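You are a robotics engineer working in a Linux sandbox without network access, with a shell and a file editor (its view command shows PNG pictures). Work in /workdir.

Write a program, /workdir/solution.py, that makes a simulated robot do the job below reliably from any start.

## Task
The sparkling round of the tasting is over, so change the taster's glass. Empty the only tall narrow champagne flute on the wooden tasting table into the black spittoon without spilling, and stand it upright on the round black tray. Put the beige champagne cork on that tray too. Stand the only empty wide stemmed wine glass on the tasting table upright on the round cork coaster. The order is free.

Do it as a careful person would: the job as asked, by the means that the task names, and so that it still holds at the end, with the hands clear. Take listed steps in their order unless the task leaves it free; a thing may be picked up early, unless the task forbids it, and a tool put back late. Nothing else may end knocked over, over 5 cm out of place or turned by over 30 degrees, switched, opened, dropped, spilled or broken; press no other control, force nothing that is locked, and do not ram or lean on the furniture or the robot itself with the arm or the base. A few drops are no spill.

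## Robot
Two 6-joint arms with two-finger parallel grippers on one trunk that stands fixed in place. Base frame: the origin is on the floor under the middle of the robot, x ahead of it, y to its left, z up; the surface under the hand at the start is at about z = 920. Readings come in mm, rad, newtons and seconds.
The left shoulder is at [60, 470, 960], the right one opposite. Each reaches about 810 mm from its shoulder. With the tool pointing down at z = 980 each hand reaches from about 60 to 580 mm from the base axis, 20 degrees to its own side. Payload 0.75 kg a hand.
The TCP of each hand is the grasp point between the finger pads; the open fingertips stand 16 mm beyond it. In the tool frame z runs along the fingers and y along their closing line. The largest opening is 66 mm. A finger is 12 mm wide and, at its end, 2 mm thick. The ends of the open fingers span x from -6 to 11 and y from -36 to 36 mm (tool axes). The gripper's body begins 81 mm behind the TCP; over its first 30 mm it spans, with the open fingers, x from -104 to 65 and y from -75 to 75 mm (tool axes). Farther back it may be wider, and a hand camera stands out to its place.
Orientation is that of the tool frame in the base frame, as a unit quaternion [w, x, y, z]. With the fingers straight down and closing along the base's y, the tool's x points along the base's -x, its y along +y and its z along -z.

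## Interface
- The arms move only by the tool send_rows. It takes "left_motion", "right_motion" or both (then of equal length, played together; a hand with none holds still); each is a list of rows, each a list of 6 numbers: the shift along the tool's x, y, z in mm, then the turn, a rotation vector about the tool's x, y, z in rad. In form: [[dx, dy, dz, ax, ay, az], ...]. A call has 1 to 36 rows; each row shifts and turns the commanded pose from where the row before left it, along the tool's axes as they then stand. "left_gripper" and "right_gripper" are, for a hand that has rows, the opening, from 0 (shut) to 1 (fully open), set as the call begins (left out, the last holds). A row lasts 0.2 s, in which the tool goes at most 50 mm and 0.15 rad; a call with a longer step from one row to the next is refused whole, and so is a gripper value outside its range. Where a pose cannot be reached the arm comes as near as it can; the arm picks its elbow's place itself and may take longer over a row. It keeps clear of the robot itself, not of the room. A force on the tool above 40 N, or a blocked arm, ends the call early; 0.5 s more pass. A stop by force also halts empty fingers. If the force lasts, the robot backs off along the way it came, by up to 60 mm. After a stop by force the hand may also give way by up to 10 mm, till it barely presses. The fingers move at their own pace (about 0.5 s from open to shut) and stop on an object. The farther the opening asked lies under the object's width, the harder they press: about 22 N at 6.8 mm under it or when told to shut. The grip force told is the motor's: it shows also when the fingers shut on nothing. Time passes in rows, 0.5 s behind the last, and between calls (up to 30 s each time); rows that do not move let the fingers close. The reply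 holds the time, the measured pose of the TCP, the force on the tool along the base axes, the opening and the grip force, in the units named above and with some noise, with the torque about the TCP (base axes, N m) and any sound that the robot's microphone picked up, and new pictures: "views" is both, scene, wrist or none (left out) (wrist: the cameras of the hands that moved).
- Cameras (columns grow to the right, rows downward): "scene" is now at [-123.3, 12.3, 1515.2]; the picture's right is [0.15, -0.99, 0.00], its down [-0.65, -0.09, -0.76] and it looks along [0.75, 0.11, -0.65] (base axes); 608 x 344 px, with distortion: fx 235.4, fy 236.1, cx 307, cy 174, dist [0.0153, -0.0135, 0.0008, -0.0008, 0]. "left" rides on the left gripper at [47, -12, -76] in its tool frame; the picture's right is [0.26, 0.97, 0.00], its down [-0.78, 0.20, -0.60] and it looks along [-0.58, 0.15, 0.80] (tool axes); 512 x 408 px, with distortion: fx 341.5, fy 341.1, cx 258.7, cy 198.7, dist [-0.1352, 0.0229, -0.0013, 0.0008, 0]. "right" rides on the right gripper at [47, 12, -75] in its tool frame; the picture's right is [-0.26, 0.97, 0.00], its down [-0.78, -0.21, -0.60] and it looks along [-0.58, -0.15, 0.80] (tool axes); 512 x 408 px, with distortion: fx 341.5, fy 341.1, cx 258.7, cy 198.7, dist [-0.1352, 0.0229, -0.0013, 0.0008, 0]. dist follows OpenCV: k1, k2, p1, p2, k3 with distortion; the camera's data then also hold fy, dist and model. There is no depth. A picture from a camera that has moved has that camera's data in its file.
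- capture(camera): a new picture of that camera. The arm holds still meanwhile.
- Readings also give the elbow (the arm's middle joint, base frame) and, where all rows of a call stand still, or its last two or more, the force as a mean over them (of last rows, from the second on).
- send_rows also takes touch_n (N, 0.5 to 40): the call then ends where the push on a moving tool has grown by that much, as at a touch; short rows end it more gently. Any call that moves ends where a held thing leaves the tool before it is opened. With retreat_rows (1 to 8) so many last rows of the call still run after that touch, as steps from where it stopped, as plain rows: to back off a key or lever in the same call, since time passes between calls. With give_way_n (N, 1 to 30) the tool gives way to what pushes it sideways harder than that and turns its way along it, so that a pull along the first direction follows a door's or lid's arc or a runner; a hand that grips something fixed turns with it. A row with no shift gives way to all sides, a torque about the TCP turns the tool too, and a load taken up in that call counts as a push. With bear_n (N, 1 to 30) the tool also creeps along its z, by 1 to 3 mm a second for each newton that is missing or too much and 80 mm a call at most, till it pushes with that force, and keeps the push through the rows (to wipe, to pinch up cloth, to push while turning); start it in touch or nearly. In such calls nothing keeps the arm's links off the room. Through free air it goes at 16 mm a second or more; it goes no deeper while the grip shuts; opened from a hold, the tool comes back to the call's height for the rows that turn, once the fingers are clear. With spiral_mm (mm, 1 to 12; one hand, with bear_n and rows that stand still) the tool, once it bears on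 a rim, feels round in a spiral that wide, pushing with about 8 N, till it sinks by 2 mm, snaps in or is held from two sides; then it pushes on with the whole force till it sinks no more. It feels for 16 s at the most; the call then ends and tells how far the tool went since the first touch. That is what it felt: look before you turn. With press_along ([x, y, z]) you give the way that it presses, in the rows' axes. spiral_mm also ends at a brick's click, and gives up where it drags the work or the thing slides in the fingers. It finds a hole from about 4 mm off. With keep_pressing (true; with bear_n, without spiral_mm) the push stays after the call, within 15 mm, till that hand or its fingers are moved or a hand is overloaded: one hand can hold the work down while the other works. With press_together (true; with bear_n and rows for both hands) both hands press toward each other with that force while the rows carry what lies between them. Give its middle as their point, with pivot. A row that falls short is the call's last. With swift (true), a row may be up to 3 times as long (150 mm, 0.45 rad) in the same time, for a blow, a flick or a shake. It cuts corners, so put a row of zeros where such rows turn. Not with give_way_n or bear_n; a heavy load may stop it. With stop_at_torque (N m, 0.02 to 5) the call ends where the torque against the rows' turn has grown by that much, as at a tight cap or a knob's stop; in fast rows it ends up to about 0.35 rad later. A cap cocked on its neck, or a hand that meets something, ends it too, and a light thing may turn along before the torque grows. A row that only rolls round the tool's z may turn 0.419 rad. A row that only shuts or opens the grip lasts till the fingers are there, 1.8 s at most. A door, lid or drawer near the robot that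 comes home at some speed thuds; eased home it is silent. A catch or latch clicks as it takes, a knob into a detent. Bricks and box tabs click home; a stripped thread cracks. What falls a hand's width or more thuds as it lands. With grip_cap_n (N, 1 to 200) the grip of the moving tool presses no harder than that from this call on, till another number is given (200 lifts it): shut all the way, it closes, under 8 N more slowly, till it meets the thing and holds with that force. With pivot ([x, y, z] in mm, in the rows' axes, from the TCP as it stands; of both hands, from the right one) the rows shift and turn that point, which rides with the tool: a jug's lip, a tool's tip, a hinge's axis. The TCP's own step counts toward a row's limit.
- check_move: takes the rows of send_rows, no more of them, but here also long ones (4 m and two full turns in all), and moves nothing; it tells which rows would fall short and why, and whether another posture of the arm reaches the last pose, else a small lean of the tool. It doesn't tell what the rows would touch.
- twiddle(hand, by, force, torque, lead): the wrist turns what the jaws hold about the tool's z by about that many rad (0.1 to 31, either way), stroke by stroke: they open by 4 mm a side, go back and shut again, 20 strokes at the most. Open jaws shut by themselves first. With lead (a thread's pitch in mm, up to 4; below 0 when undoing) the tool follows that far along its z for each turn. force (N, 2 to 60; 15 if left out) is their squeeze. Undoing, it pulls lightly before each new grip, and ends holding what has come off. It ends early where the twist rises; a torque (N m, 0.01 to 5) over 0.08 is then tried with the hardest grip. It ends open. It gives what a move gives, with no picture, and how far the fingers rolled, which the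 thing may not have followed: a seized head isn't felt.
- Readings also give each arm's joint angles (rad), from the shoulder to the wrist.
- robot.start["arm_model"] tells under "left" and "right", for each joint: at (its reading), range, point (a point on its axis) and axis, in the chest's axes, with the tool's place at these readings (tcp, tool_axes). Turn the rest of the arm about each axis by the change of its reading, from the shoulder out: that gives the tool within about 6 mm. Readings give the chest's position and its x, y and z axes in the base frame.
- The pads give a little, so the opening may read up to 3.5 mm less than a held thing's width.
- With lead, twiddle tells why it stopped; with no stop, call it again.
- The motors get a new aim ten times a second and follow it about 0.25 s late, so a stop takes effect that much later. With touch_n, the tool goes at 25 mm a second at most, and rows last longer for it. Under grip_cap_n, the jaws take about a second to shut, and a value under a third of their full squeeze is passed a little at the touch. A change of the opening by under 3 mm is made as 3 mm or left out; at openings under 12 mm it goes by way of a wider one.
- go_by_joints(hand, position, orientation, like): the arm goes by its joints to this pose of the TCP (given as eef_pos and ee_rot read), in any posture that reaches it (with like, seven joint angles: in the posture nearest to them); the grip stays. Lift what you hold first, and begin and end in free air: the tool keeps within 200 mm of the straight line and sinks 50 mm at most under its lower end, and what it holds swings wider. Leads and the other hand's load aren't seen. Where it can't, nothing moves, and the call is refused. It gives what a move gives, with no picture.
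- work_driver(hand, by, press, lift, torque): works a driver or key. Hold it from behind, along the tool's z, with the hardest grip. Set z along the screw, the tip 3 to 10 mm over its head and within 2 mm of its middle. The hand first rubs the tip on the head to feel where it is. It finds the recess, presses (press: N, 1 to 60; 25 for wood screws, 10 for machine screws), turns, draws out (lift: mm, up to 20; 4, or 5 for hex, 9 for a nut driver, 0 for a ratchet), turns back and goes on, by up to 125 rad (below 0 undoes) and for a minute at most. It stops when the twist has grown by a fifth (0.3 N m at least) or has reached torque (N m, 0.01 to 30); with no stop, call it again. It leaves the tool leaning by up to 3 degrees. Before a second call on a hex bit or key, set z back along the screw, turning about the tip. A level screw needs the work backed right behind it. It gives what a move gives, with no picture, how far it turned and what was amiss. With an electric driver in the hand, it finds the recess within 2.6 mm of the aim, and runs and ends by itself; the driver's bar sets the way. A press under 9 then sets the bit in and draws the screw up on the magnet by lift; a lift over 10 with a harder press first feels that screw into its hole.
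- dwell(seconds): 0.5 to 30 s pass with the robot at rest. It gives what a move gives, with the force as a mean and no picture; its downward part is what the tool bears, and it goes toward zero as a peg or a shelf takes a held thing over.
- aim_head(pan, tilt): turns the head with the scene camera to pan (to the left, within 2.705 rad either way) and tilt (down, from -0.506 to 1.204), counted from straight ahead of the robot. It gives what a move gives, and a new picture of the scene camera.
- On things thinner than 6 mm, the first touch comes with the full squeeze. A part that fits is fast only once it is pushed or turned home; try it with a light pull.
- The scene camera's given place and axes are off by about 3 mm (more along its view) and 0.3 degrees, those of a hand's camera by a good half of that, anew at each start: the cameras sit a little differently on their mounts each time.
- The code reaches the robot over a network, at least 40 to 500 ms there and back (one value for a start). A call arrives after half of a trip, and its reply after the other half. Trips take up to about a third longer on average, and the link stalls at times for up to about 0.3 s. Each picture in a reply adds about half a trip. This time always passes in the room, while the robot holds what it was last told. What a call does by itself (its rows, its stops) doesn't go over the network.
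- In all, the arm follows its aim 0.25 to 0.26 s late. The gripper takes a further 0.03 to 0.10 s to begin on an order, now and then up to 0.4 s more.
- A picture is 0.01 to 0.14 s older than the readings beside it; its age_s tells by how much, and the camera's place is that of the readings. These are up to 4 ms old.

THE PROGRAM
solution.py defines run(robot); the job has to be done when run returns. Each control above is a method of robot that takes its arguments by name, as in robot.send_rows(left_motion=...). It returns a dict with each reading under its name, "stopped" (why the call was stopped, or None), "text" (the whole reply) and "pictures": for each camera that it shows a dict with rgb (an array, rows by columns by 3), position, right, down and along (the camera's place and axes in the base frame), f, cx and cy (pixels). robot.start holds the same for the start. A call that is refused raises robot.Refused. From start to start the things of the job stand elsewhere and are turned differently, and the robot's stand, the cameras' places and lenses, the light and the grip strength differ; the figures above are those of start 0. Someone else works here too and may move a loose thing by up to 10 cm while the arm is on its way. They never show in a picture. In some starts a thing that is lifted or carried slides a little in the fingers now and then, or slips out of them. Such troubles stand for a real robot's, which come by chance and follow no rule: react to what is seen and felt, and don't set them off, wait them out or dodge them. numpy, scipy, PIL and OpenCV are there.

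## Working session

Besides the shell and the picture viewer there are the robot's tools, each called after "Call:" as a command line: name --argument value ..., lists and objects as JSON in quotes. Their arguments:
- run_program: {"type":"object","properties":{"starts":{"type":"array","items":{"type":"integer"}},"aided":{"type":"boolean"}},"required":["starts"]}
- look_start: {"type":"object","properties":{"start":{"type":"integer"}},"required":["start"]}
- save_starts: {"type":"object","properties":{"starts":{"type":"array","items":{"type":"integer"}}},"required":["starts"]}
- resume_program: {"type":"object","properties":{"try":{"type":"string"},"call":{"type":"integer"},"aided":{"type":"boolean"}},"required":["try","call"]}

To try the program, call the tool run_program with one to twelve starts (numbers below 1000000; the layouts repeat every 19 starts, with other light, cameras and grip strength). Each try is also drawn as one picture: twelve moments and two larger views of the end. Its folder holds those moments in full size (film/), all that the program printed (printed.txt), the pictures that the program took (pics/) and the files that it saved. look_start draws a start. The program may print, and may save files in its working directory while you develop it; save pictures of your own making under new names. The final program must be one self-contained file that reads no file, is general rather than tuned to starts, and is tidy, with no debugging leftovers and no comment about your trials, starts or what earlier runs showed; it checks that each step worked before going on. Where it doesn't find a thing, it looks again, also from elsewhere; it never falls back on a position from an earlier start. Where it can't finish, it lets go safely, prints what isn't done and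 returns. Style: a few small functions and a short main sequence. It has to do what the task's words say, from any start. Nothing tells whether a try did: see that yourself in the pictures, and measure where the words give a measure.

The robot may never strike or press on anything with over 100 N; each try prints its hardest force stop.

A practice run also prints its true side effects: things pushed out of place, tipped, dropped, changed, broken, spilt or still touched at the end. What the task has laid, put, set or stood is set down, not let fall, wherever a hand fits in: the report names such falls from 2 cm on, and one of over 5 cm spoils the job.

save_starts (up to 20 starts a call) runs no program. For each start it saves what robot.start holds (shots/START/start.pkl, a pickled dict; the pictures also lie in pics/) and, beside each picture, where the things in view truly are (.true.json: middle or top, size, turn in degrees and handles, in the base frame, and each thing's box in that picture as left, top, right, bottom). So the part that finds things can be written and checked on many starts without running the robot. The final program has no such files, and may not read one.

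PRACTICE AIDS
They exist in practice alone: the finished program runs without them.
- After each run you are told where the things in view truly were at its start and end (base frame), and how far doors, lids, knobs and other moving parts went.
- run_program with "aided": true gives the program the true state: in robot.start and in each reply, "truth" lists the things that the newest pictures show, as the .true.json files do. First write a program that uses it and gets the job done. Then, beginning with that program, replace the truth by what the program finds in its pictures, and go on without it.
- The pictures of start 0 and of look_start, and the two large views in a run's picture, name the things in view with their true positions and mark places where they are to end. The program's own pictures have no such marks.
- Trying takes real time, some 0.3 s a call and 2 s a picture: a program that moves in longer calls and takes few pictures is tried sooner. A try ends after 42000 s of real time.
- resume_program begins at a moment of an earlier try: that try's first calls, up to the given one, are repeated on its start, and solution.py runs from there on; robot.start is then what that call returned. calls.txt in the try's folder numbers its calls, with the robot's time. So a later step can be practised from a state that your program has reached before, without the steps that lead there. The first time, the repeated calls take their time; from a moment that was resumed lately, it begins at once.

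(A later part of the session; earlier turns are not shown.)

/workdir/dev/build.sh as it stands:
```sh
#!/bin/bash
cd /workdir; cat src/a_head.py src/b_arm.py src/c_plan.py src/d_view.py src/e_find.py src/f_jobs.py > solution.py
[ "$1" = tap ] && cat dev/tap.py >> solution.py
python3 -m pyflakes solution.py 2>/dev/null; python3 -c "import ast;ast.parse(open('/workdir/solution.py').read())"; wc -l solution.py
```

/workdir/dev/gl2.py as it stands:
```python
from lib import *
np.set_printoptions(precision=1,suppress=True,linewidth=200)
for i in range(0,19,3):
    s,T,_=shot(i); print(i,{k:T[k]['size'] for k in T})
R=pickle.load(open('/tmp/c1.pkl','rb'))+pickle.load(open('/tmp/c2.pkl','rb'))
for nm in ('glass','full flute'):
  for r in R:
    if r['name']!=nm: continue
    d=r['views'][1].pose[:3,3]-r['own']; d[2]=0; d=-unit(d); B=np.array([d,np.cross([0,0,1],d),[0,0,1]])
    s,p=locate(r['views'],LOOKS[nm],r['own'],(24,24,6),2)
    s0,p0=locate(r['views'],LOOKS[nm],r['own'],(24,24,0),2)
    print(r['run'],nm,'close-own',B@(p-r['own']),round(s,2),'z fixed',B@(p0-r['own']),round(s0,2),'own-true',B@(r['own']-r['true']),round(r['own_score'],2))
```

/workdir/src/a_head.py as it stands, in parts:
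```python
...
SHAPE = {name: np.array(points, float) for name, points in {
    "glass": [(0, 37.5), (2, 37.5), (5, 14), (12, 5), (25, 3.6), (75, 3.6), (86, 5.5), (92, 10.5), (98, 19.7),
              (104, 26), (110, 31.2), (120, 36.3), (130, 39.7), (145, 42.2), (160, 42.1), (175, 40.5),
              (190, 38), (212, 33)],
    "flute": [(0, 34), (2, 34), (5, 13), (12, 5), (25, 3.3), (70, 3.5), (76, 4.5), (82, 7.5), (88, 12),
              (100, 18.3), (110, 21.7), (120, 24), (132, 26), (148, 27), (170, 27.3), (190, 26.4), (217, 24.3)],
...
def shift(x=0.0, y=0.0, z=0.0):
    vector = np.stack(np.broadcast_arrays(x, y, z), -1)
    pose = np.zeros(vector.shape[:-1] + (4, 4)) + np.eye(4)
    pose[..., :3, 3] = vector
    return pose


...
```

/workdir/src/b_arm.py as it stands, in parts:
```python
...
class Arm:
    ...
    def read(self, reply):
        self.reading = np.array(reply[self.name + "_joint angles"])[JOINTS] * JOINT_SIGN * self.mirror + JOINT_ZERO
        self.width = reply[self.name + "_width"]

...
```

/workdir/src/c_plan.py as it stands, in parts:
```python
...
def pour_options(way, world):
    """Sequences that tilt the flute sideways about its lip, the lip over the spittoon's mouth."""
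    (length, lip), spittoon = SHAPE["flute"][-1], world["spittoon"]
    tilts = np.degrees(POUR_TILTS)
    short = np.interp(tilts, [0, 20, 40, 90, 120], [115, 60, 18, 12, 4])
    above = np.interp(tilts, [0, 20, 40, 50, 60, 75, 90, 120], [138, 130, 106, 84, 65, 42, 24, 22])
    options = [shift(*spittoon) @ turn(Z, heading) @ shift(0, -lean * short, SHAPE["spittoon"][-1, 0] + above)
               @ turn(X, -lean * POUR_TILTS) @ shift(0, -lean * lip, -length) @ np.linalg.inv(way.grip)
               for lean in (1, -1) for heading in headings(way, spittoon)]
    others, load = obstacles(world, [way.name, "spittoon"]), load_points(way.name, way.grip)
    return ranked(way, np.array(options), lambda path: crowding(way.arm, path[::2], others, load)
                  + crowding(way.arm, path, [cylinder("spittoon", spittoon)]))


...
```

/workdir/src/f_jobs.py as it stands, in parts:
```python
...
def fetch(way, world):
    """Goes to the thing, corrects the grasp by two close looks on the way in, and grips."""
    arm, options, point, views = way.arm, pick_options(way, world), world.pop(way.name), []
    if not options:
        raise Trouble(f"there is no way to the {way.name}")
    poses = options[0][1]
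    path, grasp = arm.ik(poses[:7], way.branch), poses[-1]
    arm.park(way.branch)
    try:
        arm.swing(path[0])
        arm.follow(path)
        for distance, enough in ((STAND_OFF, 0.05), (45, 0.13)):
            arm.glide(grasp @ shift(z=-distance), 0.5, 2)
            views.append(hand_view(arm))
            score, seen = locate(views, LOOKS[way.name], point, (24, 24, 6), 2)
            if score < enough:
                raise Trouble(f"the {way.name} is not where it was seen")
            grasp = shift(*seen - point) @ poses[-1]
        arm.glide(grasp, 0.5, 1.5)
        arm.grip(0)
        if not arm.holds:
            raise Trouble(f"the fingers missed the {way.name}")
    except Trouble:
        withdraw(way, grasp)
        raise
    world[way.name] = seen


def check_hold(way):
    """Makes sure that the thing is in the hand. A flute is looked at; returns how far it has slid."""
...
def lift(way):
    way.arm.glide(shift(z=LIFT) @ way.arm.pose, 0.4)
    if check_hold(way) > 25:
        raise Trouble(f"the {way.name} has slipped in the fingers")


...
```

View /workdir/v/g.png

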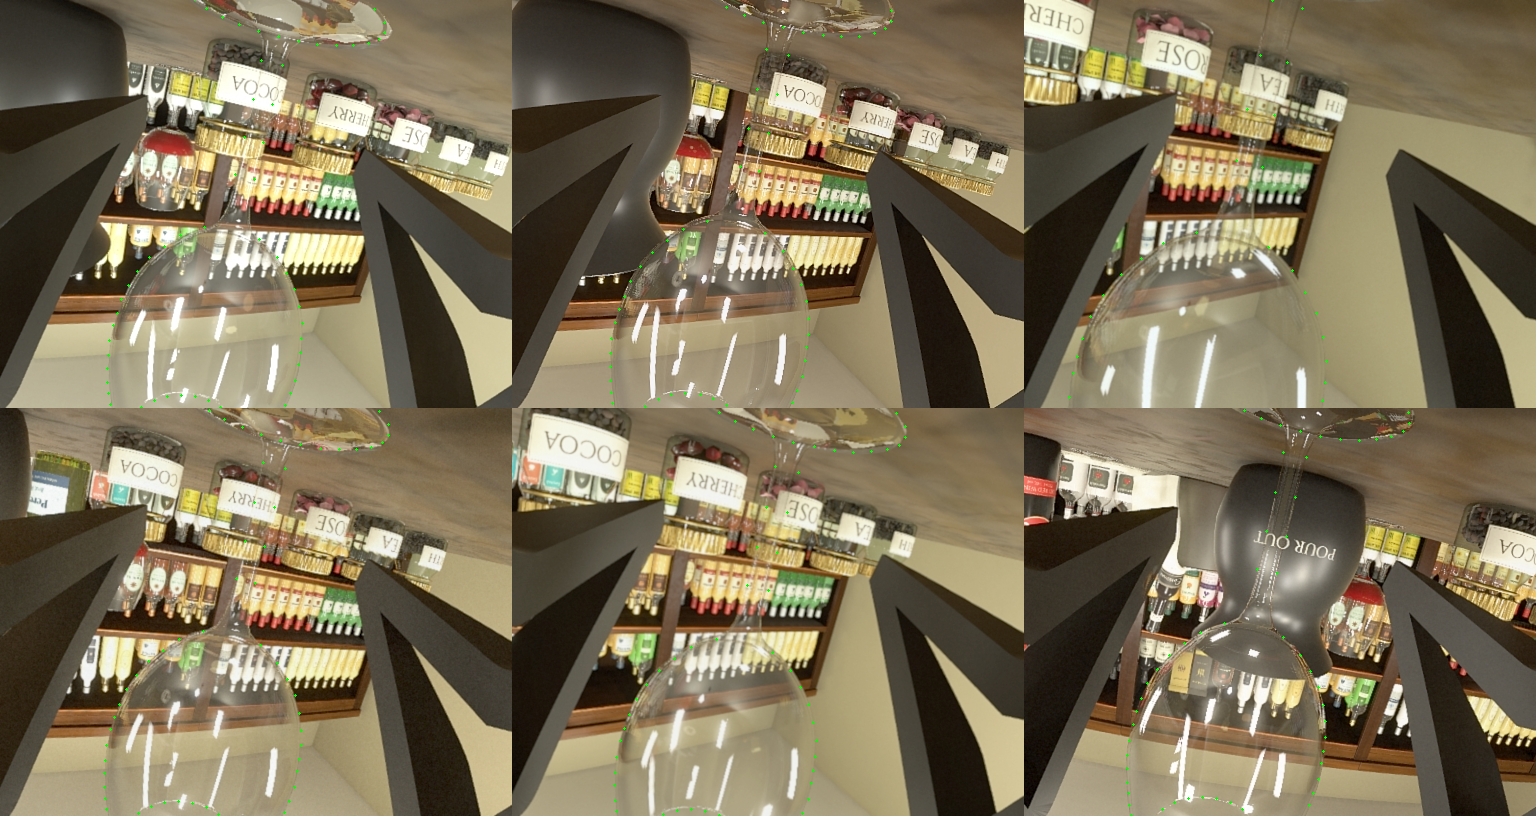

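```bash
cd /workdir; grep -H "EVENT\|MOVED\|Trouble" runs/01[5-9]*/printed.txt runs/02[01]*/printed.txt | cut -c1-190 | head -60
```

```text
runs/015_start108/printed.txt:EVENT 35 flute near flute [321.0, -26.0, 1028.0] [314.0, -17.0, 1030.0] 3
runs/015_start108/printed.txt:EVENT 44 flute lifted coaster [320.0, 97.0, 923.0] [327.0, 125.0, 923.0] 0
runs/015_start108/printed.txt:EVENT 56 poured tray [473.0, -241.0, 932.0] [477.0, -252.0, 932.0] 0
runs/015_start108/printed.txt:EVENT 57 poured tray [477.0, -252.0, 932.0] [467.0, -233.0, 932.0] 0
runs/015_start108/printed.txt:EVENT 60 flute above tray [467.0, -233.0, 932.0] [459.0, -205.0, 932.0] 0
runs/017_start108/printed.txt:EVENT 55 cork fetch tray [473.0, -241.0, 932.0] [531.0, -256.0, 932.0] 0
runs/017_start108/printed.txt:EVENT 56 cork fetch tray [531.0, -256.0, 932.0] [541.0, -259.0, 932.0] 0
runs/018_start10/printed.txt:    raise Trouble(f"the {self.name} arm was stopped: {reply['stopped']}")
runs/018_start10/printed.txt:<run_path>.Trouble: the left arm was stopped: stopped in row 2 (left hand): the force on the tool passed its limit at 45 N (the readings are from after the stop)
runs/018_start2/printed.txt:Trouble: the flute is not where it was seen
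runs/018_start2/printed.txt:Trouble: the flute is not where it was seen
runs/018_start2/printed.txt:Trouble: the flute is not where it was seen
runs/018_start2/printed.txt:Trouble: the flute is not where it was seen
runs/018_start2/printed.txt:Trouble: the flute is not where it was seen
runs/018_start2/printed.txt:Trouble: the flute is not where it was seen
runs/018_start9/printed.txt:Trouble: the fallen cork is not where it was seen
runs/018_start9/printed.txt:Trouble: the fingers missed the fallen cork
runs/018_start9/printed.txt:Trouble: the fingers missed the fallen cork
runs/018_start9/printed.txt:Trouble: the fingers missed the fallen cork
runs/018_start9/printed.txt:Trouble: the fingers missed the fallen cork
runs/018_start9/printed.txt:Trouble: the fingers missed the fallen cork
runs/018_start9/printed.txt:Trouble: the fingers missed the fallen cork
runs/018_start9/printed.txt:Trouble: the fingers missed the fallen cork
runs/019_start8/printed.txt:Trouble: the full flute has slipped in the fingers
```

```bash
cd /workdir; python3 - <<'E'
import re
def sub(f,a,b):
    s=open(f).read(); assert s.count(a)==1,(f,a); open(f,'w').write(s.replace(a,b))
sub('src/a_head.py','''(25, 3.6), (75, 3.6), (86, 5.5), (92, 10.5), (98, 19.7),
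              (104, 26), (110, 31.2), (120, 36.3), (130, 39.7), (145, 42.2), (160, 42.1), (175, 40.5),
              (190, 38), (212, 33)],''','''(25, 3.8), (75, 3.8), (86, 5.2), (92, 12.5), (98, 22),
              (104, 27.5), (110, 32.8), (120, 38), (130, 40.8), (145, 43.1), (160, 42.9), (175, 41.1),
              (190, 38.8), (212, 33.3)],''')
sub('src/c_plan.py','shift(0, -lean * short, SHAPE','shift(-10, -lean * short, SHAPE')
sub('src/f_jobs.py','check_hold(way) > 25','check_hold(way) > 18')
E
cd dev; cat surv.py plantest.py margins.py; python3 gl2.py | grep glass | tail -26 | awk '{print}' | cut -c1-140
```

```text
from lib import *
import glob
def surveys(run):
    """Yields (call, views, known, truth, jars, arms) for each survey of a logged run."""
    N={n[0]-1:n for n in pickle.load(open(f'/workdir/runs/{run}/notes.pkl','rb'))}; views=[]; T={}; J={}
    for i,tag,r,A,V in replay(run):
        T.update(truths(r))
        for t in r.get('truth',[]):
            if t['name'] in('jar lid','aroma jar'): J[round(t['centre'][1]/20)]=np.r_[t['centre'][:2],TABLE]
        if tag=='survey':
            for k,v in V.items():
                if k=='scene':
                    hid=[]
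                    for _,fore,hand in (a.links(a.joints) for a in A.values()): hid+=[place_points(fore,FOREARM_POINTS),place_points(hand,HAND_POINTS)]
                    v=View(r['pictures'][k],hiding=hid)
                views.append(v)
        if i in N: yield i,views,N[i][1],dict(T),list(J.values()),A,N[i][2]; views=[]
def runs(*pats): return [os.path.basename(f) for p in pats for f in sorted(glob.glob(f'/workdir/runs/{p}*')) if os.path.exists(f+'/notes.pkl')]
from lib import *
def world_of(i):
    s,t,T=shot(i); w={k:np.r_[v['centre'][:2],TABLE] for k,v in t.items()}; w['full flute']=w.pop('flute')
    w['jar']=[np.r_[j['centre'][:2],TABLE] for j in T if j['name']=='aroma jar']; return s,w
if __name__=='__main__':
  for i in map(int,sys.argv[1:]):
    s,w=world_of(i); arms=list(arms_of(s).values()); t0=time.time(); out=f'{i}'
    while unfinished(w):
        c,way=plan_next(arms,w,unfinished(w))
        if way is None: out+=f' | {unfinished(w)} NONE'; break
        n=way.name; c,way,spot=plan_job(arms,w,n)
        out+=f' | {n} {way.arm.name[0]}{way.branch} s{way.side} p{np.degrees(np.arcsin(-way.grip[2,2])):.0f} {c:.2f}'; del w[n]; w[n.replace('full ','')]=spot
    print(out,f'{time.time()-t0:.0f}s',flush=True)
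from surv import *
np.set_printoptions(precision=0,suppress=True,linewidth=200)
first=sys.argv[1]=='first'
for run in runs(*sys.argv[2:]):
  for n,(i,views,known,T,J,A,W) in enumerate(surveys(run)):
    if first and n: break
    if n>4: break
    t0=time.time(); w={}; out=f'{run[9:]}/{i}'
    full='full flute' in W
    for name in('tray','coaster','spittoon','full flute','glass','flute','cork','fallen cork','jar'):
        if name=='flute' and full: continue
        pl,s=evidence_map(views,name,{k:v for k,v in w.items() if k!=name.split()[-1]})
        if name=='jar':
            r=np.min([apart(pl,j) for j in J],0); out+=' |jar '+','.join(f'{s[apart(pl,j)<14].max()*100:.0f}' for j in J if (apart(pl,j)<14).any())+f'/{s[r>40].max()*100:.0f}'; continue
        t=foot(T[name.split()[-1]]); r=apart(pl,t)
        k=np.where(r>40,s,-9).argmax()
        out+=f' |{name[:3]} {s[r<14].max()*100:.0f}/{s[k]*100:.0f}'+(f'{pl[k][:2]}' if s[k]>CLEARLY[name] else '')
        if name!='fallen cork' and (name!='full flute' or full): w[name]=t
    print(out,f'{time.time()-t0:.0f}s',flush=True)
017_start0 glass close-own [-3.4 -2.7 -2.8] 0.26 z fixed [-2.4 -2.4  0. ] 0.16 own-true [2.8 3.1 0. ] 0.37
017_start102 glass close-own [ 4.  -1.6  6.5] 0.3 z fixed [ 4.1 -1.9  0. ] 0.07 own-true [ 1.6 -3.1  0. ] 0.44
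017_start108 glass close-own [-4.1 -6.2  2. ] 0.22 z fixed [-1.9 -6.8  0. ] 0.19 own-true [2.  3.6 0. ] 0.41
018_start1 glass close-own [-4.   2.1  4. ] 0.31 z fixed [3.3 4.4 0. ] 0.19 own-true [1.1 2.5 0. ] 0.42
018_start15 glass close-own [-0.6 -5.8  1.8] 0.23 z fixed [-2.2 -5.8  0. ] 0.19 own-true [ 3.  -0.2  0. ] 0.24
018_start17 glass close-own [-2.8 -4.4  3. ] 0.32 z fixed [-2.4 -4.7  0. ] 0.25 own-true [-6.1  4.2  0. ] 0.38
018_start3 glass close-own [ 0.1 -0.3  0.5] 0.42 z fixed [-0.1 -0.2  0. ] 0.4 own-true [-0.8 -0.1  0. ] 0.44
018_start4 glass close-own [ 1.5 -2.4 -0.5] 0.25 z fixed [ 2.2 -2.8  0. ] 0.25 own-true [2.1 0.1 0. ] 0.49
018_start4 glass close-own [ 0.7 -2.1  1.5] 0.41 z fixed [ 0.3 -2.5  0. ] 0.4 own-true [-0.4 -2.5  0. ] 0.16
019_start6 glass close-own [-1.8 -2.3  5.5] 0.21 z fixed [-2.6 -2.4  0. ] 0.1 own-true [-5.3  0.1  0. ] 0.51
019_start8 glass close-own [-5.7  0.4  2.8] 0.18 z fixed [-7.2 -0.7  0. ] 0.1 own-true [ 10.6 -12.1   0. ] 0.31
019_start9 glass close-own [-2.3  5.5 -2.2] 0.24 z fixed [-1.8  5.5  0. ] 0.19 own-true [ 1.3 -6.5  0. ] 0.43
021_start10 glass close-own [-1.3 -0.9  2.8] 0.18 z fixed [-4.4 -0.6  0. ] 0.13 own-true [ 2.4 -1.2  0. ] 0.38
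021_start11 glass close-own [ 0.1 -0.3 -1.2] 0.37 z fixed [-0.3 -0.7  0. ] 0.31 own-true [-0.9  3.6  0. ] 0.55
021_start2 glass close-own [1.1 0.1 2.5] 0.37 z fixed [ 0.5 -0.1  0. ] 0.32 own-true [-8.3  1.   0. ] 0.33
021_start5 glass close-own [-5.  -2.9  3.5] 0.29 z fixed [-6.3 -3.1  0. ] 0.13 own-true [5.  0.7 0. ] 0.41
021_start7 glass close-own [-0.8  3.5  2.8] 0.3 z fixed [-2.2  3.5  0. ] 0.22 own-true [ 4.5 -7.6  0. ] 0.47
021_start8 glass close-own [-4.9 -0.6  3.5] 0.16 z fixed [-4.6 -0.5  0. ] 0.12 own-true [ 9.1 -9.8  0. ] 0.33
022_start12 glass close-own [-1.1 -2.9 -0.2] 0.34 z fixed [-0.8 -2.8  0. ] 0.34 own-true [-1.8  2.8  0. ] 0.48
022_start13 glass close-own [-6.   1.9 -2.5] 0.25 z fixed [-5.6  2.3  0. ] 0.2 own-true [ 1.6 -2.5  0. ] 0.54
022_start14 glass close-own [-4.6  4.3  1.2] 0.22 z fixed [-4.9  4.3  0. ] 0.19 own-true [ -1.8 -10.6   0. ] 0.36
022_start16 glass close-own [ 0.5 -4.9  1.8] 0.28 z fixed [-2.1 -4.5  0. ] 0.21 own-true [7.7 1.3 0. ] 0.5
023_start1 glass close-own [-6.5  0.9  3.5] 0.34 z fixed [-8.8  1.1  0. ] 0.23 own-true [3.6 4.7 0. ] 0.4
023_start18 glass close-own [-6.2 -5.2  3.8] 0.25 z fixed [-7.2 -5.4  0. ] 0.2 own-true [-3.4  5.6  0. ] 0.42
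023_start3 glass close-own [-2.4  2.1  3.5] 0.43 z fixed [-3.5  1.4  0. ] 0.34 own-true [ 0.2 -0.6  0. ] 0.49
023_start4 glass close-own [-1.  -0.4 -1.5] 0.29 z fixed [-0.  -0.5  0. ] 0.26 own-true [ 3.6 -1.6  0. ] 0.42
```

```bash
cd /workdir; sed -i 's/point, (24, 24, 6), 2)/point, (24, 24, 8), 2)/' src/f_jobs.py; cd dev; (python3 plantest.py $(seq 0 18) > /tmp/pt.txt &); python3 margins.py first 021 022 023; sleep 60; cat /tmp/pt.txt
```

```text
10/47 |tra 386/68[436. -68.] |coa 276/17 |spi 179/14 |ful 115/0 |gla 26/7 |cor 110/0 |fal 22/0 |jar 67,65,68,13/0 17s
11/47 |tra 172/14 |coa 259/3 |spi 117/-1 |ful 78/0 |gla 58/12 |cor 53/0 |fal 24/7 |jar 66,58,56,127,95/4 17s
2/47 |tra 415/99[376. -28.] |coa 235/-10 |spi 172/15 |ful 128/0 |gla 47/14 |cor 107/-10 |fal 53/-10 |jar 57,66,22,12/3 17s
5/47 |tra 342/55[ 468. -228.] |coa 325/-9 |spi 148/11 |ful 108/-9 |gla 52/12 |cor 103/-10 |fal 17/-4 |jar 74,56,34,90,9/-10 17s
7/47 |tra 321/82[ 516. -180.] |coa 311/-10 |spi 168/21 |ful 131/-10 |gla 54/8 |cor 76/-10 |fal 13/-4 |jar 73,63,86,-9,55/-10 18s
8/47 |tra 354/67[ 508. -232.] |coa 333/10 |spi 179/24 |ful 86/-2 |gla 41/8 |cor 79/-10 |fal 43/-10 |jar 53,70,39,25,73/12 18s
12/47 |tra 343/64[ 500. -156.] |coa 298/-9 |spi 190/10 |ful 137/-5 |gla 51/9 |cor 85/-10 |fal 22/19 |jar 73,70,34,102/-7 18s
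13/47 |tra 257/49 |coa 325/-10 |spi 182/8 |ful 73/-2 |gla 64/7 |cor 111/-10 |fal 28/4 |jar 71,51,97,76,63/-10 17s
14/47 |tra 373/113[ 568. -136.] |coa 246/-1 |spi 167/19 |ful 144/-10 |gla 38/8 |cor 94/-10 |fal 18/15 |jar 35,66,6,36/-10 18s
16/47 |tra 374/83[448. -28.] |coa 225/14 |spi 194/7 |ful 125/-8 |gla 37/11 |cor 117/-10 |fal 39/-8 |jar 93,68,11/32 16s
1/47 |tra 382/87[ 560. -148.] |coa 283/-3 |spi 157/26 |ful 125/1 |gla 49/7 |cor 122/-10 |fal 43/-10 |jar 82,64,49,53/-5 17s
18/47 |tra 228/55[ 500. -424.] |coa 318/-2 |spi 155/3 |ful 116/0 |gla 56/14 |cor 103/0 |fal 10/5 |jar 92,120,100,52/25 17s
3/47 |tra 211/34 |coa 273/17 |spi 145/2 |ful 77/-8 |gla 48/18[292. 180.] |cor 64/-10 |fal 33/13 |jar 77,68,110,81,38/-1 15s
4/47 |tra 367/60[484. -52.] |coa 176/24 |spi 152/3 |ful 102/-3 |gla 55/7 |cor 95/-10 |fal 41/-10 |jar 74,78,79,7/-10 15s
0 | full flute l-1 s1 p2 0.73 | glass l1 s1 p23 0.25 | cork r1 s-1 p50 0.21 20s
1 | full flute l-1 s1 p2 1.13 | glass l1 s-1 p23 0.20 | cork r1 s1 p50 0.30 11s
2 | full flute l-1 s1 p2 0.62 | cork l1 s1 p50 0.21 | glass l1 s-1 p23 0.25 22s
3 | glass l1 s-1 p23 0.20 | cork r1 s1 p50 0.15 | full flute r1 s1 p2 0.56 29s
4 | full flute l1 s1 p2 1.27 | glass l1 s1 p23 0.28 | cork r1 s-1 p50 0.20 22s
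5 | cork r1 s-1 p50 0.15 | full flute l-1 s1 p2 0.70 | glass l1 s1 p23 0.19 12s
6 | full flute r1 s1 p2 0.51 | glass l1 s1 p23 0.19 | cork r1 s1 p50 0.27 22s
7 | full flute l-1 s1 p2 0.75 | glass l1 s1 p23 0.20 | cork r1 s1 p50 0.24 17s
8 | cork r1 s-1 p50 0.11 | full flute r1 s1 p2 0.58 | glass l1 s1 p23 0.20 25s
9 | full flute r1 s1 p2 0.50 | glass l1 s1 p23 0.19 | cork r1 s1 p50 0.27 18s
10 | full flute l-1 s1 p2 0.51 | cork l1 s-1 p50 0.61 | glass l1 s1 p23 0.23 14s
11 | glass l1 s-1 p23 0.23 | cork r1 s1 p50 0.15 | full flute r1 s1 p2 0.58 31s
12 | cork r1 s-1 p50 0.14 | full flute l-1 s1 p2 0.85 | glass l1 s-1 p23 0.20 21s
13 | full flute r1 s1 p2 0.53 | glass l1 s1 p23 0.19 | cork r1 s-1 p50 0.26 20s
14 | full flute l-1 s1 p2 0.71 | glass l1 s1 p23 0.27 | cork r1 s1 p50 0.33 14s
15 | full flute l-1 s1 p2 0.78 | glass l1 s1 p23 0.27 | cork r1 s-1 p50 0.20 18s
```

```bash
cd /workdir; cat /tmp/pt.txt | tail -3; dev/build.sh
```

```text
13 | full flute r1 s1 p2 0.53 | glass l1 s1 p23 0.19 | cork r1 s-1 p50 0.26 20s
14 | full flute l-1 s1 p2 0.71 | glass l1 s1 p23 0.27 | cork r1 s1 p50 0.33 14s
15 | full flute l-1 s1 p2 0.78 | glass l1 s1 p23 0.27 | cork r1 s-1 p50 0.20 18s
979 solution.py
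```

Call:
run_program --starts '[203,204,205,207,208,209]'

```text
start 203: the program ran to its end; ended at 702 s after 255 calls; force stops 0; side effects: none; picture: runs/024_start203/film.png
truly, at the start (base frame, mm): champagne flute middle [321.0, -26.0, 1028.0], turned 11.0 degrees; spittoon middle [534.0, 53.0, 1003.0], turned 139.0 degrees; round tray middle [473.0, -241.0, 932.0], turned -90.0 degrees; champagne cork middle [288.0, -176.0, 944.0], turned 151.0 degrees; white wine glass middle [382.0, 249.0, 1026.0], turned 145.0 degrees; coaster middle [320.0, 97.0, 923.0], turned -162.0 degrees; jar lid middle [564.0, 514.0, 981.0], turned -101.0 degrees; jar lid middle [566.0, 436.0, 981.0], turned -92.0 degrees; jar lid middle [564.0, 358.0, 981.0], turned -94.0 degrees; aroma jar middle [564.0, 514.0, 952.0], turned -101.0 degrees; aroma jar middle [566.0, 436.0, 952.0], turned -92.0 degrees; dark chocolate middle [559.0, -510.0, 933.0], turned -157.0 degrees; dark chocolate middle [571.0, -480.0, 933.0], turned 109.0 degrees; aroma jar middle [564.0, 358.0, 952.0], turned -94.0 degrees; small dish middle [580.0, -501.0, 930.0], turned -90.0 degrees; jar lid middle [560.0, 280.0, 981.0], turned -87.0 degrees
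truly, at the end (base frame, mm): champagne flute middle [456.0, -267.0, 1032.0], turned -40.0 degrees; spittoon middle [534.0, 53.0, 1003.0], turned 140.0 degrees; round tray middle [473.0, -241.0, 932.0], turned -90.0 degrees; champagne cork middle [437.0, -176.0, 948.0], turned 109.0 degrees; white wine glass middle [329.0, 96.0, 1032.0], turned 131.0 degrees; coaster middle [320.0, 97.0, 923.0], turned -162.0 degrees; jar lid middle [564.0, 514.0, 981.0], turned -101.0 degrees; jar lid middle [566.0, 436.0, 981.0], turned -92.0 degrees; jar lid middle [564.0, 358.0, 981.0], turned -94.0 degrees; aroma jar middle [564.0, 514.0, 952.0], turned -101.0 degrees; aroma jar middle [566.0, 436.0, 952.0], turned -92.0 degrees; dark chocolate middle [559.0, -510.0, 933.0], turned -157.0 degrees; dark chocolate middle [571.0, -480.0, 933.0], turned 109.0 degrees; jar lid middle [560.0, 280.0, 981.0], turned -87.0 degrees; aroma jar middle [564.0, 358.0, 952.0], turned -94.0 degrees; small dish middle [580.0, -501.0, 930.0], turned -90.0 degrees
truly, parts that move: right table drawer slides from 0 (shut) to 340 (open) mm: 0 at the start, 0 to 0 on the way, 0 at the end; left table drawer slides from 0 (shut) to 340 (open) mm: 0 at the start, 0 to 0 on the way, 0 at the end
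Not done: nothing - not found: nothing

start 204: the program ran to its end; ended at 935 s after 328 calls; force stops 0; side effects: none; picture: runs/024_start204/film.png
truly, at the start (base frame, mm): champagne flute middle [445.0, 149.0, 1028.0], turned -165.0 degrees; spittoon middle [633.0, 177.0, 1003.0], turned 5.0 degrees; round tray middle [573.0, -96.0, 932.0], turned -82.0 degrees; champagne cork middle [320.0, 94.0, 944.0], turned -6.0 degrees; white wine glass middle [452.0, 413.0, 1026.0], turned -65.0 degrees; coaster middle [314.0, 300.0, 923.0], turned -178.0 degrees; jar lid middle [560.0, 436.0, 981.0], turned -87.0 degrees; jar lid middle [564.0, 514.0, 981.0], turned -94.0 degrees; jar lid middle [562.0, 358.0, 981.0], turned -96.0 degrees; aroma jar middle [560.0, 436.0, 952.0], turned -87.0 degrees; jar lid middle [566.0, 592.0, 981.0], turned -92.0 degrees; aroma jar middle [564.0, 514.0, 952.0], turned -94.0 degrees; aroma jar middle [562.0, 358.0, 952.0], turned -96.0 degrees; tumbler middle [570.0, -580.0, 966.0], turned -90.0 degrees; dark chocolate middle [559.0, -354.0, 933.0], turned -157.0 degrees; aroma jar middle [566.0, 592.0, 952.0], turned -92.0 degrees
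truly, at the end (base frame, mm): champagne flute middle [526.0, -57.0, 1032.0], turned -177.0 degrees; spittoon middle [633.0, 177.0, 1003.0], turned 5.0 degrees; round tray middle [574.0, -95.0, 932.0], turned -82.0 degrees; champagne cork middle [610.0, -91.0, 948.0], turned -34.0 degrees; white wine glass middle [317.0, 303.0, 1032.0], turned -97.0 degrees; coaster middle [315.0, 300.0, 923.0], turned -178.0 degrees; jar lid middle [560.0, 436.0, 981.0], turned -87.0 degrees; jar lid middle [564.0, 514.0, 981.0], turned -94.0 degrees; jar lid middle [562.0, 358.0, 981.0], turned -96.0 degrees; jar lid middle [566.0, 592.0, 981.0], turned -92.0 degrees; aroma jar middle [560.0, 436.0, 952.0], turned -87.0 degrees; aroma jar middle [564.0, 514.0, 952.0], turned -94.0 degrees; tumbler middle [570.0, -580.0, 966.0], turned -90.0 degrees; aroma jar middle [562.0, 358.0, 952.0], turned -96.0 degrees; aroma jar middle [566.0, 592.0, 952.0], turned -92.0 degrees; jar lid middle [564.0, 670.0, 981.0], turned -101.0 degrees
truly, parts that move: left table drawer slides from 0 (shut) to 340 (open) mm: 0 at the start, 0 to 0 on the way, 0 at the end; right table drawer slides from 0 (shut) to 340 (open) mm: 0 at the start, 0 to 0 on the way, 0 at the end
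Trouble: there is no way to take the flute on
Not done: nothing - not found: nothing

start 205: the program ran to its end; ended at 756 s after 264 calls; force stops 0; side effects: none; picture: runs/024_start205/film.png
truly, at the start (base frame, mm): champagne flute middle [352.0, 185.0, 1028.0], turned 30.0 degrees; spittoon middle [649.0, 157.0, 1003.0], turned 102.0 degrees; round tray middle [523.0, -120.0, 932.0], turned -90.0 degrees; champagne cork middle [317.0, -7.0, 944.0], turned 31.0 degrees; white wine glass middle [519.0, 325.0, 1026.0], turned -94.0 degrees; coaster middle [370.0, 317.0, 923.0], turned -177.0 degrees; jar lid middle [614.0, 479.0, 981.0], turned -94.0 degrees; jar lid middle [610.0, 401.0, 981.0], turned -87.0 degrees; jar lid middle [616.0, 557.0, 981.0], turned -92.0 degrees; aroma jar middle [614.0, 479.0, 952.0], turned -94.0 degrees; aroma jar middle [610.0, 401.0, 952.0], turned -87.0 degrees; jar lid middle [612.0, 323.0, 981.0], turned -96.0 degrees; aroma jar middle [616.0, 557.0, 952.0], turned -92.0 degrees; dark chocolate middle [609.0, -389.0, 933.0], turned -157.0 degrees; jar lid middle [614.0, 635.0, 981.0], turned -101.0 degrees; aroma jar middle [612.0, 323.0, 952.0], turned -96.0 degrees
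truly, at the end (base frame, mm): champagne flute middle [551.0, -84.0, 1032.0], turned 7.0 degrees; spittoon middle [649.0, 157.0, 1003.0], turned 102.0 degrees; round tray middle [523.0, -120.0, 932.0], turned -90.0 degrees; champagne cork middle [451.0, -120.0, 948.0], turned 5.0 degrees; white wine glass middle [365.0, 313.0, 1032.0], turned -104.0 degrees; coaster middle [371.0, 316.0, 923.0], turned -177.0 degrees; jar lid middle [614.0, 479.0, 981.0], turned -94.0 degrees; jar lid middle [610.0, 401.0, 981.0], turned -87.0 degrees; jar lid middle [616.0, 557.0, 981.0], turned -92.0 degrees; jar lid middle [612.0, 323.0, 981.0], turned -96.0 degrees; aroma jar middle [614.0, 479.0, 952.0], turned -94.0 degrees; aroma jar middle [610.0, 401.0, 952.0], turned -87.0 degrees; jar lid middle [614.0, 635.0, 981.0], turned -101.0 degrees; aroma jar middle [616.0, 557.0, 952.0], turned -92.0 degrees; dark chocolate middle [609.0, -389.0, 933.0], turned -157.0 degrees; aroma jar middle [612.0, 323.0, 952.0], turned -96.0 degrees
truly, parts that move: left table drawer slides from 0 (shut) to 340 (open) mm: 0 at the start, 0 to 0 on the way, 0 at the end; right table drawer slides from 0 (shut) to 340 (open) mm: 0 at the start, 0 to 0 on the way, 0 at the end
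Not done: nothing - not found: nothing

start 207: the program ran to its end; ended at 896 s after 307 calls; force stops 0; side effects: white glass tipped; white glass was dropped, not set down; picture: runs/024_start207/film.png
truly, at the start (base frame, mm): champagne flute middle [389.0, 155.0, 1028.0], turned -158.0 degrees; spittoon middle [584.0, 261.0, 1003.0], turned 4.0 degrees; round tray middle [469.0, -65.0, 932.0], turned -95.0 degrees; champagne cork middle [282.0, 150.0, 944.0], turned -52.0 degrees; white wine glass middle [419.0, 312.0, 1026.0], turned 161.0 degrees; coaster middle [285.0, 290.0, 923.0], turned -162.0 degrees; jar lid middle [519.0, 461.0, 981.0], turned -87.0 degrees; jar lid middle [523.0, 539.0, 981.0], turned -94.0 degrees; jar lid middle [521.0, 383.0, 981.0], turned -96.0 degrees; aroma jar middle [519.0, 461.0, 952.0], turned -87.0 degrees; aroma jar middle [523.0, 539.0, 952.0], turned -94.0 degrees; aroma jar middle [521.0, 383.0, 952.0], turned -96.0 degrees; jar lid middle [525.0, 617.0, 981.0], turned -92.0 degrees; aroma jar middle [525.0, 617.0, 952.0], turned -92.0 degrees; dark chocolate middle [518.0, -329.0, 933.0], turned -157.0 degrees; dark chocolate middle [548.0, -341.0, 933.0], turned -66.0 degrees
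truly, at the end (base frame, mm): champagne flute middle [521.0, 0.0, 1033.0], turned -175.0 degrees; spittoon middle [585.0, 260.0, 1003.0], turned 4.0 degrees; round tray middle [469.0, -65.0, 932.0], turned -95.0 degrees; champagne cork middle [456.0, -71.0, 948.0], turned -52.0 degrees; white wine glass middle [427.0, 289.0, 962.0], turned -66.0 degrees; coaster middle [285.0, 290.0, 923.0], turned -162.0 degrees; jar lid middle [519.0, 461.0, 981.0], turned -87.0 degrees; jar lid middle [523.0, 539.0, 981.0], turned -94.0 degrees; jar lid middle [524.0, 387.0, 981.0], turned -98.0 degrees; jar lid middle [525.0, 617.0, 981.0], turned -92.0 degrees; aroma jar middle [519.0, 461.0, 952.0], turned -87.0 degrees; aroma jar middle [523.0, 539.0, 952.0], turned -94.0 degrees; aroma jar middle [524.0, 387.0, 952.0], turned -98.0 degrees; aroma jar middle [525.0, 617.0, 952.0], turned -92.0 degrees; dark chocolate middle [518.0, -329.0, 933.0], turned -157.0 degrees; jar lid middle [523.0, 695.0, 981.0], turned -101.0 degrees
truly, parts that move: right table drawer slides from 0 (shut) to 340 (open) mm: 0 at the start, 0 to 0 on the way, 0 at the end; left table drawer slides from 0 (shut) to 340 (open) mm: 0 at the start, 0 to 0 on the way, 0 at the end
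Trouble: the left arm stopped: stopped in row 8 (left hand): the held thing left the tool; the commanded pose is now the measured one
Trouble: the glass is not where it was seen
Not done: nothing - not found: nothing

start 208: the program ran to its end; ended at 672 s after 248 calls; force stops 0; side effects: none; picture: runs/024_start208/film.png
truly, at the start (base frame, mm): champagne flute middle [440.0, -124.0, 1028.0], turned 154.0 degrees; spittoon middle [622.0, -128.0, 1003.0], turned -73.0 degrees; round tray middle [526.0, -392.0, 932.0], turned 179.0 degrees; champagne cork middle [270.0, -129.0, 944.0], turned 79.0 degrees; white wine glass middle [429.0, 106.0, 1026.0], turned -40.0 degrees; coaster middle [289.0, 21.0, 923.0], turned -162.0 degrees; jar lid middle [564.0, 387.0, 981.0], turned -101.0 degrees; aroma jar middle [564.0, 387.0, 952.0], turned -101.0 degrees; jar lid middle [566.0, 309.0, 981.0], turned -92.0 degrees; aroma jar middle [566.0, 309.0, 952.0], turned -92.0 degrees; dark chocolate middle [571.0, -607.0, 933.0], turned 109.0 degrees; dark chocolate middle [559.0, -637.0, 933.0], turned -157.0 degrees; small dish middle [580.0, -628.0, 930.0], turned -90.0 degrees; jar lid middle [564.0, 231.0, 981.0], turned -94.0 degrees; right table drawer middle [464.0, -528.0, 799.0], slid to 0.0 (shut 0.0, open 340.0); dark chocolate middle [601.0, -619.0, 933.0], turned 23.0 degrees
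truly, at the end (base frame, mm): champagne flute middle [509.0, -411.0, 1032.0], turned 139.0 degrees; spittoon middle [622.0, -128.0, 1003.0], turned -73.0 degrees; round tray middle [526.0, -392.0, 932.0], turned 179.0 degrees; champagne cork middle [484.0, -322.0, 948.0], turned -6.0 degrees; white wine glass middle [294.0, 23.0, 1032.0], turned -53.0 degrees; coaster middle [289.0, 21.0, 923.0], turned -163.0 degrees; jar lid middle [564.0, 387.0, 981.0], turned -101.0 degrees; jar lid middle [566.0, 309.0, 981.0], turned -92.0 degrees; aroma jar middle [564.0, 387.0, 952.0], turned -101.0 degrees; aroma jar middle [566.0, 309.0, 952.0], turned -92.0 degrees; dark chocolate middle [571.0, -607.0, 933.0], turned 109.0 degrees; dark chocolate middle [559.0, -637.0, 933.0], turned -157.0 degrees; jar lid middle [564.0, 231.0, 981.0], turned -94.0 degrees; small dish middle [580.0, -628.0, 930.0], turned -90.0 degrees; dark chocolate middle [601.0, -619.0, 933.0], turned 23.0 degrees; dark chocolate middle [589.0, -649.0, 933.0], turned -66.0 degrees
truly, parts that move: right table drawer slides from 0 (shut) to 340 (open) mm: 0 at the start, 0 to 0 on the way, 0 at the end; left table drawer slides from 0 (shut) to 340 (open) mm: 0 at the start, 0 to 0 on the way, 0 at the end
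Not done: nothing - not found: nothing

start 209: the program ran to its end; ended at 738 s after 257 calls; force stops 0; side effects: none; picture: runs/024_start209/film.png
truly, at the start (base frame, mm): champagne flute middle [394.0, 142.0, 1028.0], turned -23.0 degrees; spittoon middle [641.0, 201.0, 1003.0], turned 77.0 degrees; round tray middle [491.0, -110.0, 932.0], turned -90.0 degrees; champagne cork middle [303.0, 19.0, 944.0], turned -179.0 degrees; white wine glass middle [487.0, 303.0, 1026.0], turned 10.0 degrees; coaster middle [348.0, 303.0, 923.0], turned 174.0 degrees; jar lid middle [582.0, 489.0, 981.0], turned -94.0 degrees; jar lid middle [578.0, 411.0, 981.0], turned -87.0 degrees; jar lid middle [584.0, 567.0, 981.0], turned -92.0 degrees; aroma jar middle [582.0, 489.0, 952.0], turned -94.0 degrees; aroma jar middle [578.0, 411.0, 952.0], turned -87.0 degrees; aroma jar middle [584.0, 567.0, 952.0], turned -92.0 degrees; dark chocolate middle [577.0, -379.0, 933.0], turned -157.0 degrees; jar lid middle [582.0, 645.0, 981.0], turned -101.0 degrees; aroma jar middle [580.0, 333.0, 952.0], turned -96.0 degrees; dark chocolate middle [589.0, -349.0, 933.0], turned 109.0 degrees
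truly, at the end (base frame, mm): champagne flute middle [469.0, -118.0, 1032.0], turned -35.0 degrees; spittoon middle [641.0, 201.0, 1003.0], turned 77.0 degrees; round tray middle [491.0, -110.0, 932.0], turned -90.0 degrees; champagne cork middle [452.0, -41.0, 948.0], turned -158.0 degrees; white wine glass middle [349.0, 302.0, 1032.0], turned 2.0 degrees; coaster middle [349.0, 303.0, 923.0], turned 174.0 degrees; jar lid middle [582.0, 489.0, 981.0], turned -94.0 degrees; jar lid middle [578.0, 411.0, 981.0], turned -87.0 degrees; jar lid middle [584.0, 567.0, 981.0], turned -92.0 degrees; jar lid middle [580.0, 333.0, 981.0], turned -96.0 degrees; aroma jar middle [582.0, 489.0, 952.0], turned -94.0 degrees; aroma jar middle [578.0, 411.0, 952.0], turned -87.0 degrees; jar lid middle [582.0, 645.0, 981.0], turned -101.0 degrees; aroma jar middle [584.0, 567.0, 952.0], turned -92.0 degrees; dark chocolate middle [577.0, -379.0, 933.0], turned -157.0 degrees; aroma jar middle [580.0, 333.0, 952.0], turned -96.0 degrees
truly, parts that move: right table drawer slides from 0 (shut) to 340 (open) mm: 0 at the start, 0 to 0 on the way, 0 at the end; left table drawer slides from 0 (shut) to 340 (open) mm: 0 at the start, 0 to 0 on the way, 0 at the end
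Not done: nothing - not found: nothing
```

```bash
cd /workdir; cp solution.py dev/solution_024.py; ls runs/024_start207 runs/024_start207/pics runs/024_start207/film | head -150 | tr '\n' ' '; cat runs/024_start207/calls.txt | cut -c1-170 | sed -n '125,185p'
```

```text
runs/024_start207: calls.txt film film.png pics printed.txt solution.py  runs/024_start207/film: 00_0s.png 01_42s.png 02_85s.png 03_127s.png 04_206s.png 05_283s.png 06_350s.png 07_464s.png 08_616s.png 09_713s.png 10_819s.png 11_896s.png  runs/024_start207/pics: 000_left.json 000_left.png 000_right.json 000_right.png 000_scene.json 000_scene.png 002_left.json 002_left.png 007_left.json 007_left.png 010_left.json 010_left.png 013_left.json 013_left.png 016_left.json 016_left.png 020_right.json 020_right.png 025_right.json 025_right.png 028_right.json 028_right.png 031_right.json 031_right.png 034_right.json 034_right.png 039_left.json 039_left.png 041_left.json 041_left.png 044_left.json 044_left.png 046_left.json 046_left.png 049_left.json 049_left.png 054_right.json 054_right.png 056_right.json 056_right.png 058_right.json 058_right.png 061_right.json 061_right.png 063_right.json 063_right.png 066_scene.json 066_scene.png 072_right.json 072_right.png 076_right.json 076_right.png 083_right.json 083_right.png 088_right.json 088_right.png 090_left.json 090_left.png 093_scene.json 093_scene.png 116_left.json 116_left.png 119_left.json 119_left.png 121_left.json 121_left.png 123_left.json 123_left.png 125_left.json 125_left.png 129_right.json 129_right.png 131_right.json 131_right.png 133_right.json 133_right.png 136_right.json 136_right.png 138_right.json 138_right.png 140_scene.json 140_scene.png 148_left.json 148_left.png 150_left.json 150_left.png 157_left.json 157_left.png 159_left.json 159_left.png 162_right.json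 162_right.png 164_scene.json 164_scene.png 179_left.json 179_left.png 182_right.json 182_right.png 184_scene.json 184_scene.png 202_left.json 202_left.png 204_left.json 204_left.png 206_left.json 206_left.png 208_left.json 208_left.png 210_left.json 210_left.png 214_right.json 214_right.png 216_right.json 216_right.png 218_right.json 218_right.png 220_right.json 220_right.png 222_right.json 222_right.png 225_scene.json 225_scene.png 231_left.json 231_left.png 234_left.json 234_left.png 241_left.json 125 357.1 s send_rows
126 357.9 s send_rows
127 364.1 s send_rows
128 364.9 s send_rows
129 373.4 s send_rows
130 374.2 s send_rows
131 381.6 s send_rows
132 382.7 s aim_head
133 384.2 s send_rows
134 385.4 s send_rows
135 386.5 s send_rows
136 390.7 s send_rows
137 391.9 s send_rows
138 399.7 s send_rows
139 403.6 s send_rows
140 406.2 s dwell
141 414.0 s send_rows
142 415.0 s send_rows
143 416.7 s send_rows
144 419.7 s send_rows
145 421.5 s send_rows
146 422.2 s send_rows
147 430.9 s send_rows
148 431.7 s send_rows
149 438.9 s send_rows
150 440.0 s aim_head
151 442.4 s send_rows
152 443.7 s send_rows
153 444.8 s send_rows
154 446.0 s send_rows
155 447.2 s send_rows
156 448.4 s send_rows
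157 449.5 s send_rows
158 450.7 s send_rows
159 451.9 s send_rows
160 453.1 s send_rows
161 454.6 s send_rows
162 459.0 s send_rows
163 464.4 s send_rows
164 467.1 s go_by_joints
165 468.3 s send_rows
166 475.7 s send_rows
167 476.5 s send_rows
168 478.5 s send_rows
169 479.3 s send_rows
170 481.5 s send_rows
171 482.3 s send_rows
172 484.1 s send_rows
173 484.9 s send_rows
174 487.4 s send_rows
175 488.1 s send_rows
176 495.6 s send_rows
177 503.0 s send_rows
178 503.7 s send_rows
179 506.0 s send_rows
180 506.8 s send_rows
181 509.0 s send_rows
182 509.8 s send_rows
183 511.6 s send_rows
184 512.4 s send_rows
185 514.8 s send_rows
```

View /workdir/runs/024_start207/film.png

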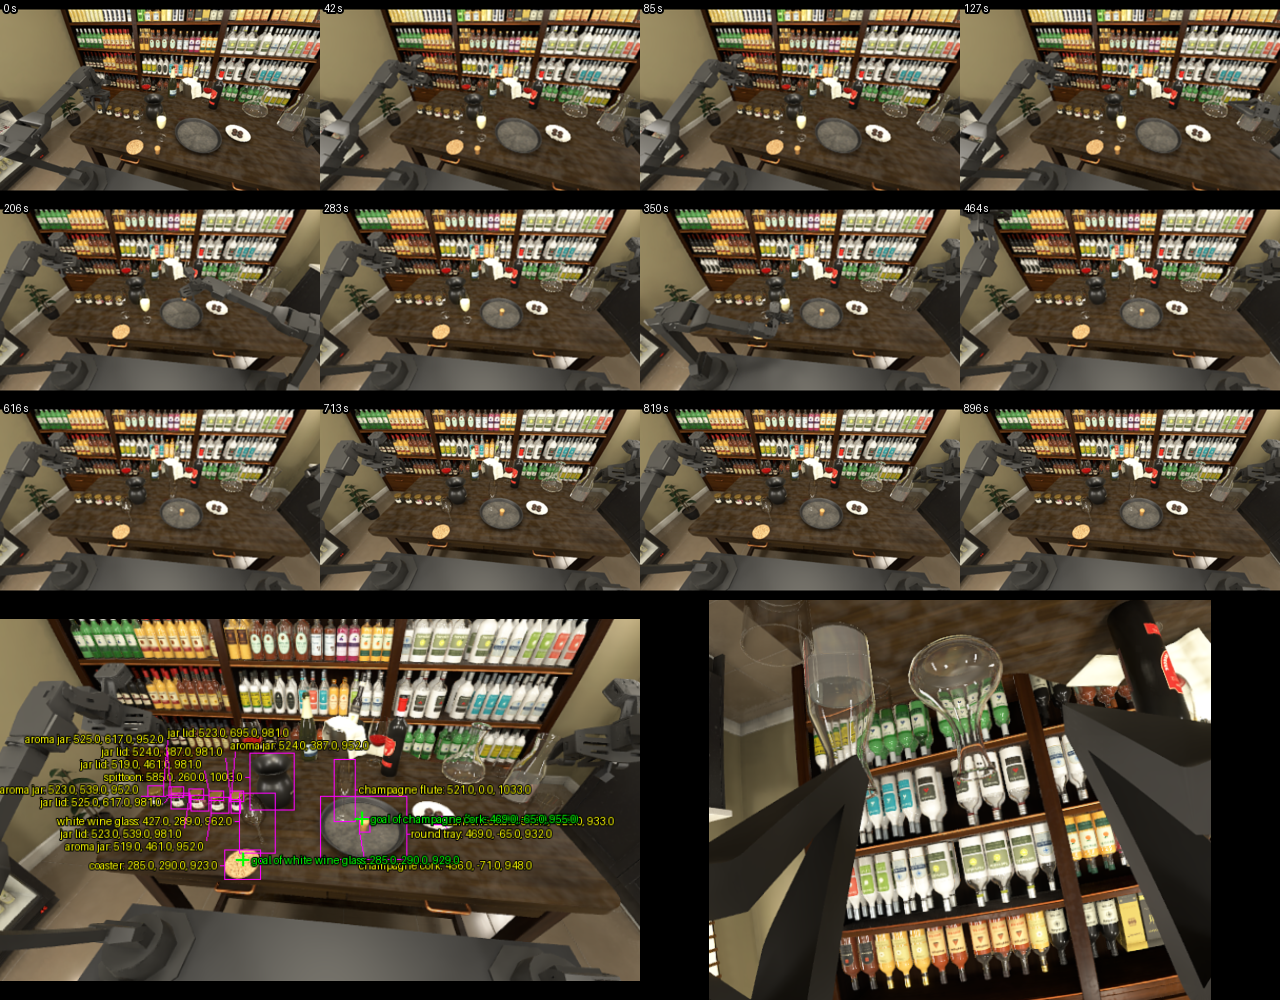

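```bash
cd /workdir; ls runs/024_start207/pics/*.png | sed 's/.*\///' | tail -48 | tr '\n' ' '; sed -n '190,235p' runs/024_start207/calls.txt | tr '\n' ';'; cat dev/mont.py; cat runs/024_start207/pics/234_left.json
```

```text
231_left.png 234_left.png 241_left.png 248_left.png 250_left.png 252_left.png 254_left.png 256_left.png 260_right.png 262_right.png 264_right.png 266_right.png 268_right.png 270_scene.png 272_left.png 274_left.png 276_left.png 279_left.png 281_left.png 284_right.png 286_right.png 288_right.png 290_right.png 292_right.png 295_scene.png 301_left.png 306_left.png 308_left.png 310_left.png 312_left.png 314_left.png 318_right.png 320_right.png 322_right.png 324_right.png 326_right.png 328_scene.png 330_left.png 332_left.png 334_left.png 336_left.png 338_left.png 342_right.png 344_right.png 346_right.png 348_right.png 350_right.png 352_scene.png 190 549.2 s send_rows;191 552.0 s send_rows;192 553.1 s send_rows;193 553.9 s send_rows;194 555.7 s send_rows;195 556.9 s send_rows;196 557.6 s send_rows;197 559.7 s send_rows;198 560.9 s send_rows;199 562.1 s send_rows;200 563.2 s send_rows;201 565.0 s send_rows;202 568.0 s send_rows;203 568.8 s send_rows;204 571.5 s send_rows;205 573.3 s send_rows;206 577.0 s send_rows;207 581.6 s send_rows;208 588.8 s send_rows;209 589.6 s send_rows;210 591.8 s send_rows;211 592.6 s send_rows;212 594.7 s send_rows;213 595.5 s send_rows;214 597.4 s send_rows;215 598.1 s send_rows;216 600.6 s send_rows;217 601.3 s send_rows;218 608.8 s send_rows;219 616.0 s send_rows;220 616.7 s send_rows;221 619.0 s send_rows;222 619.8 s send_rows;223 621.8 s send_rows;224 622.6 s send_rows;225 624.4 s send_rows;226 625.2 s send_rows;227 627.6 s send_rows;228 628.4 s send_rows;229 635.8 s send_rows;230 636.9 s aim_head;231 664.3 s send_rows;232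 665.1 s send_rows;233 667.2 s send_rows;234 667.9 s send_rows;235 670.2 s send_rows;import sys, cv2, numpy as np
def mont(files,out,cols=3,scale=1.0,crop=None,gamma=1.0):
    ims=[]
    for f in files:
        im=cv2.imread(f) if isinstance(f,str) else f
        if crop: im=im[crop[1]:crop[3],crop[0]:crop[2]]
        im=cv2.resize(im,None,fx=scale,fy=scale,interpolation=cv2.INTER_CUBIC if scale>1 else cv2.INTER_AREA)
        if gamma!=1: im=(255*(im/255.)**gamma).astype(np.uint8)
        if isinstance(f,str): cv2.putText(im,f.split('/')[-1][:-4],(3,14),0,0.5,(0,255,0),1)
        ims.append(im)
    H=max(i.shape[0] for i in ims);W=max(i.shape[1] for i in ims)
    ims=[cv2.copyMakeBorder(i,0,H-i.shape[0],0,W-i.shape[1],0) for i in ims]
    while len(ims)%cols: ims.append(ims[0]*0)
    cv2.imwrite(out,np.vstack([np.hstack(ims[k:k+cols]) for k in range(0,len(ims),cols)]))
if __name__=='__main__':
    import argparse
    a=argparse.ArgumentParser();a.add_argument('f',nargs='+');a.add_argument('-o',default='/workdir/v/a.png');a.add_argument('-c',type=int,default=3);a.add_argument('-s',type=float,default=1);a.add_argument('-g',type=float,default=1);a.add_argument('--crop',type=int,nargs=4)
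    a=a.parse_args(); mont(a.f,a.o,a.c,a.s,a.crop,a.g)
{"position": [300.0, 238.2, 968.5], "right": [-0.4509, 0.8513, -0.2682], "down": [-0.3143, 0.1298, 0.9404], "along": [0.8354, 0.5083, 0.209], "f": 341.5, "cx": 258.7, "cy": 198.7, "fy": 341.1, "dist": [-0.1352, 0.0229, -0.0013, 0.0008, 0], "model": "radial", "age_s": 0.102}
```

```bash
cd /workdir/runs/024_start207/pics; python3 /workdir/dev/mont.py 231_left.png 234_left.png 241_left.png 248_left.png 250_left.png 301_left.png -g 0.7
```

```text
(no output)
```

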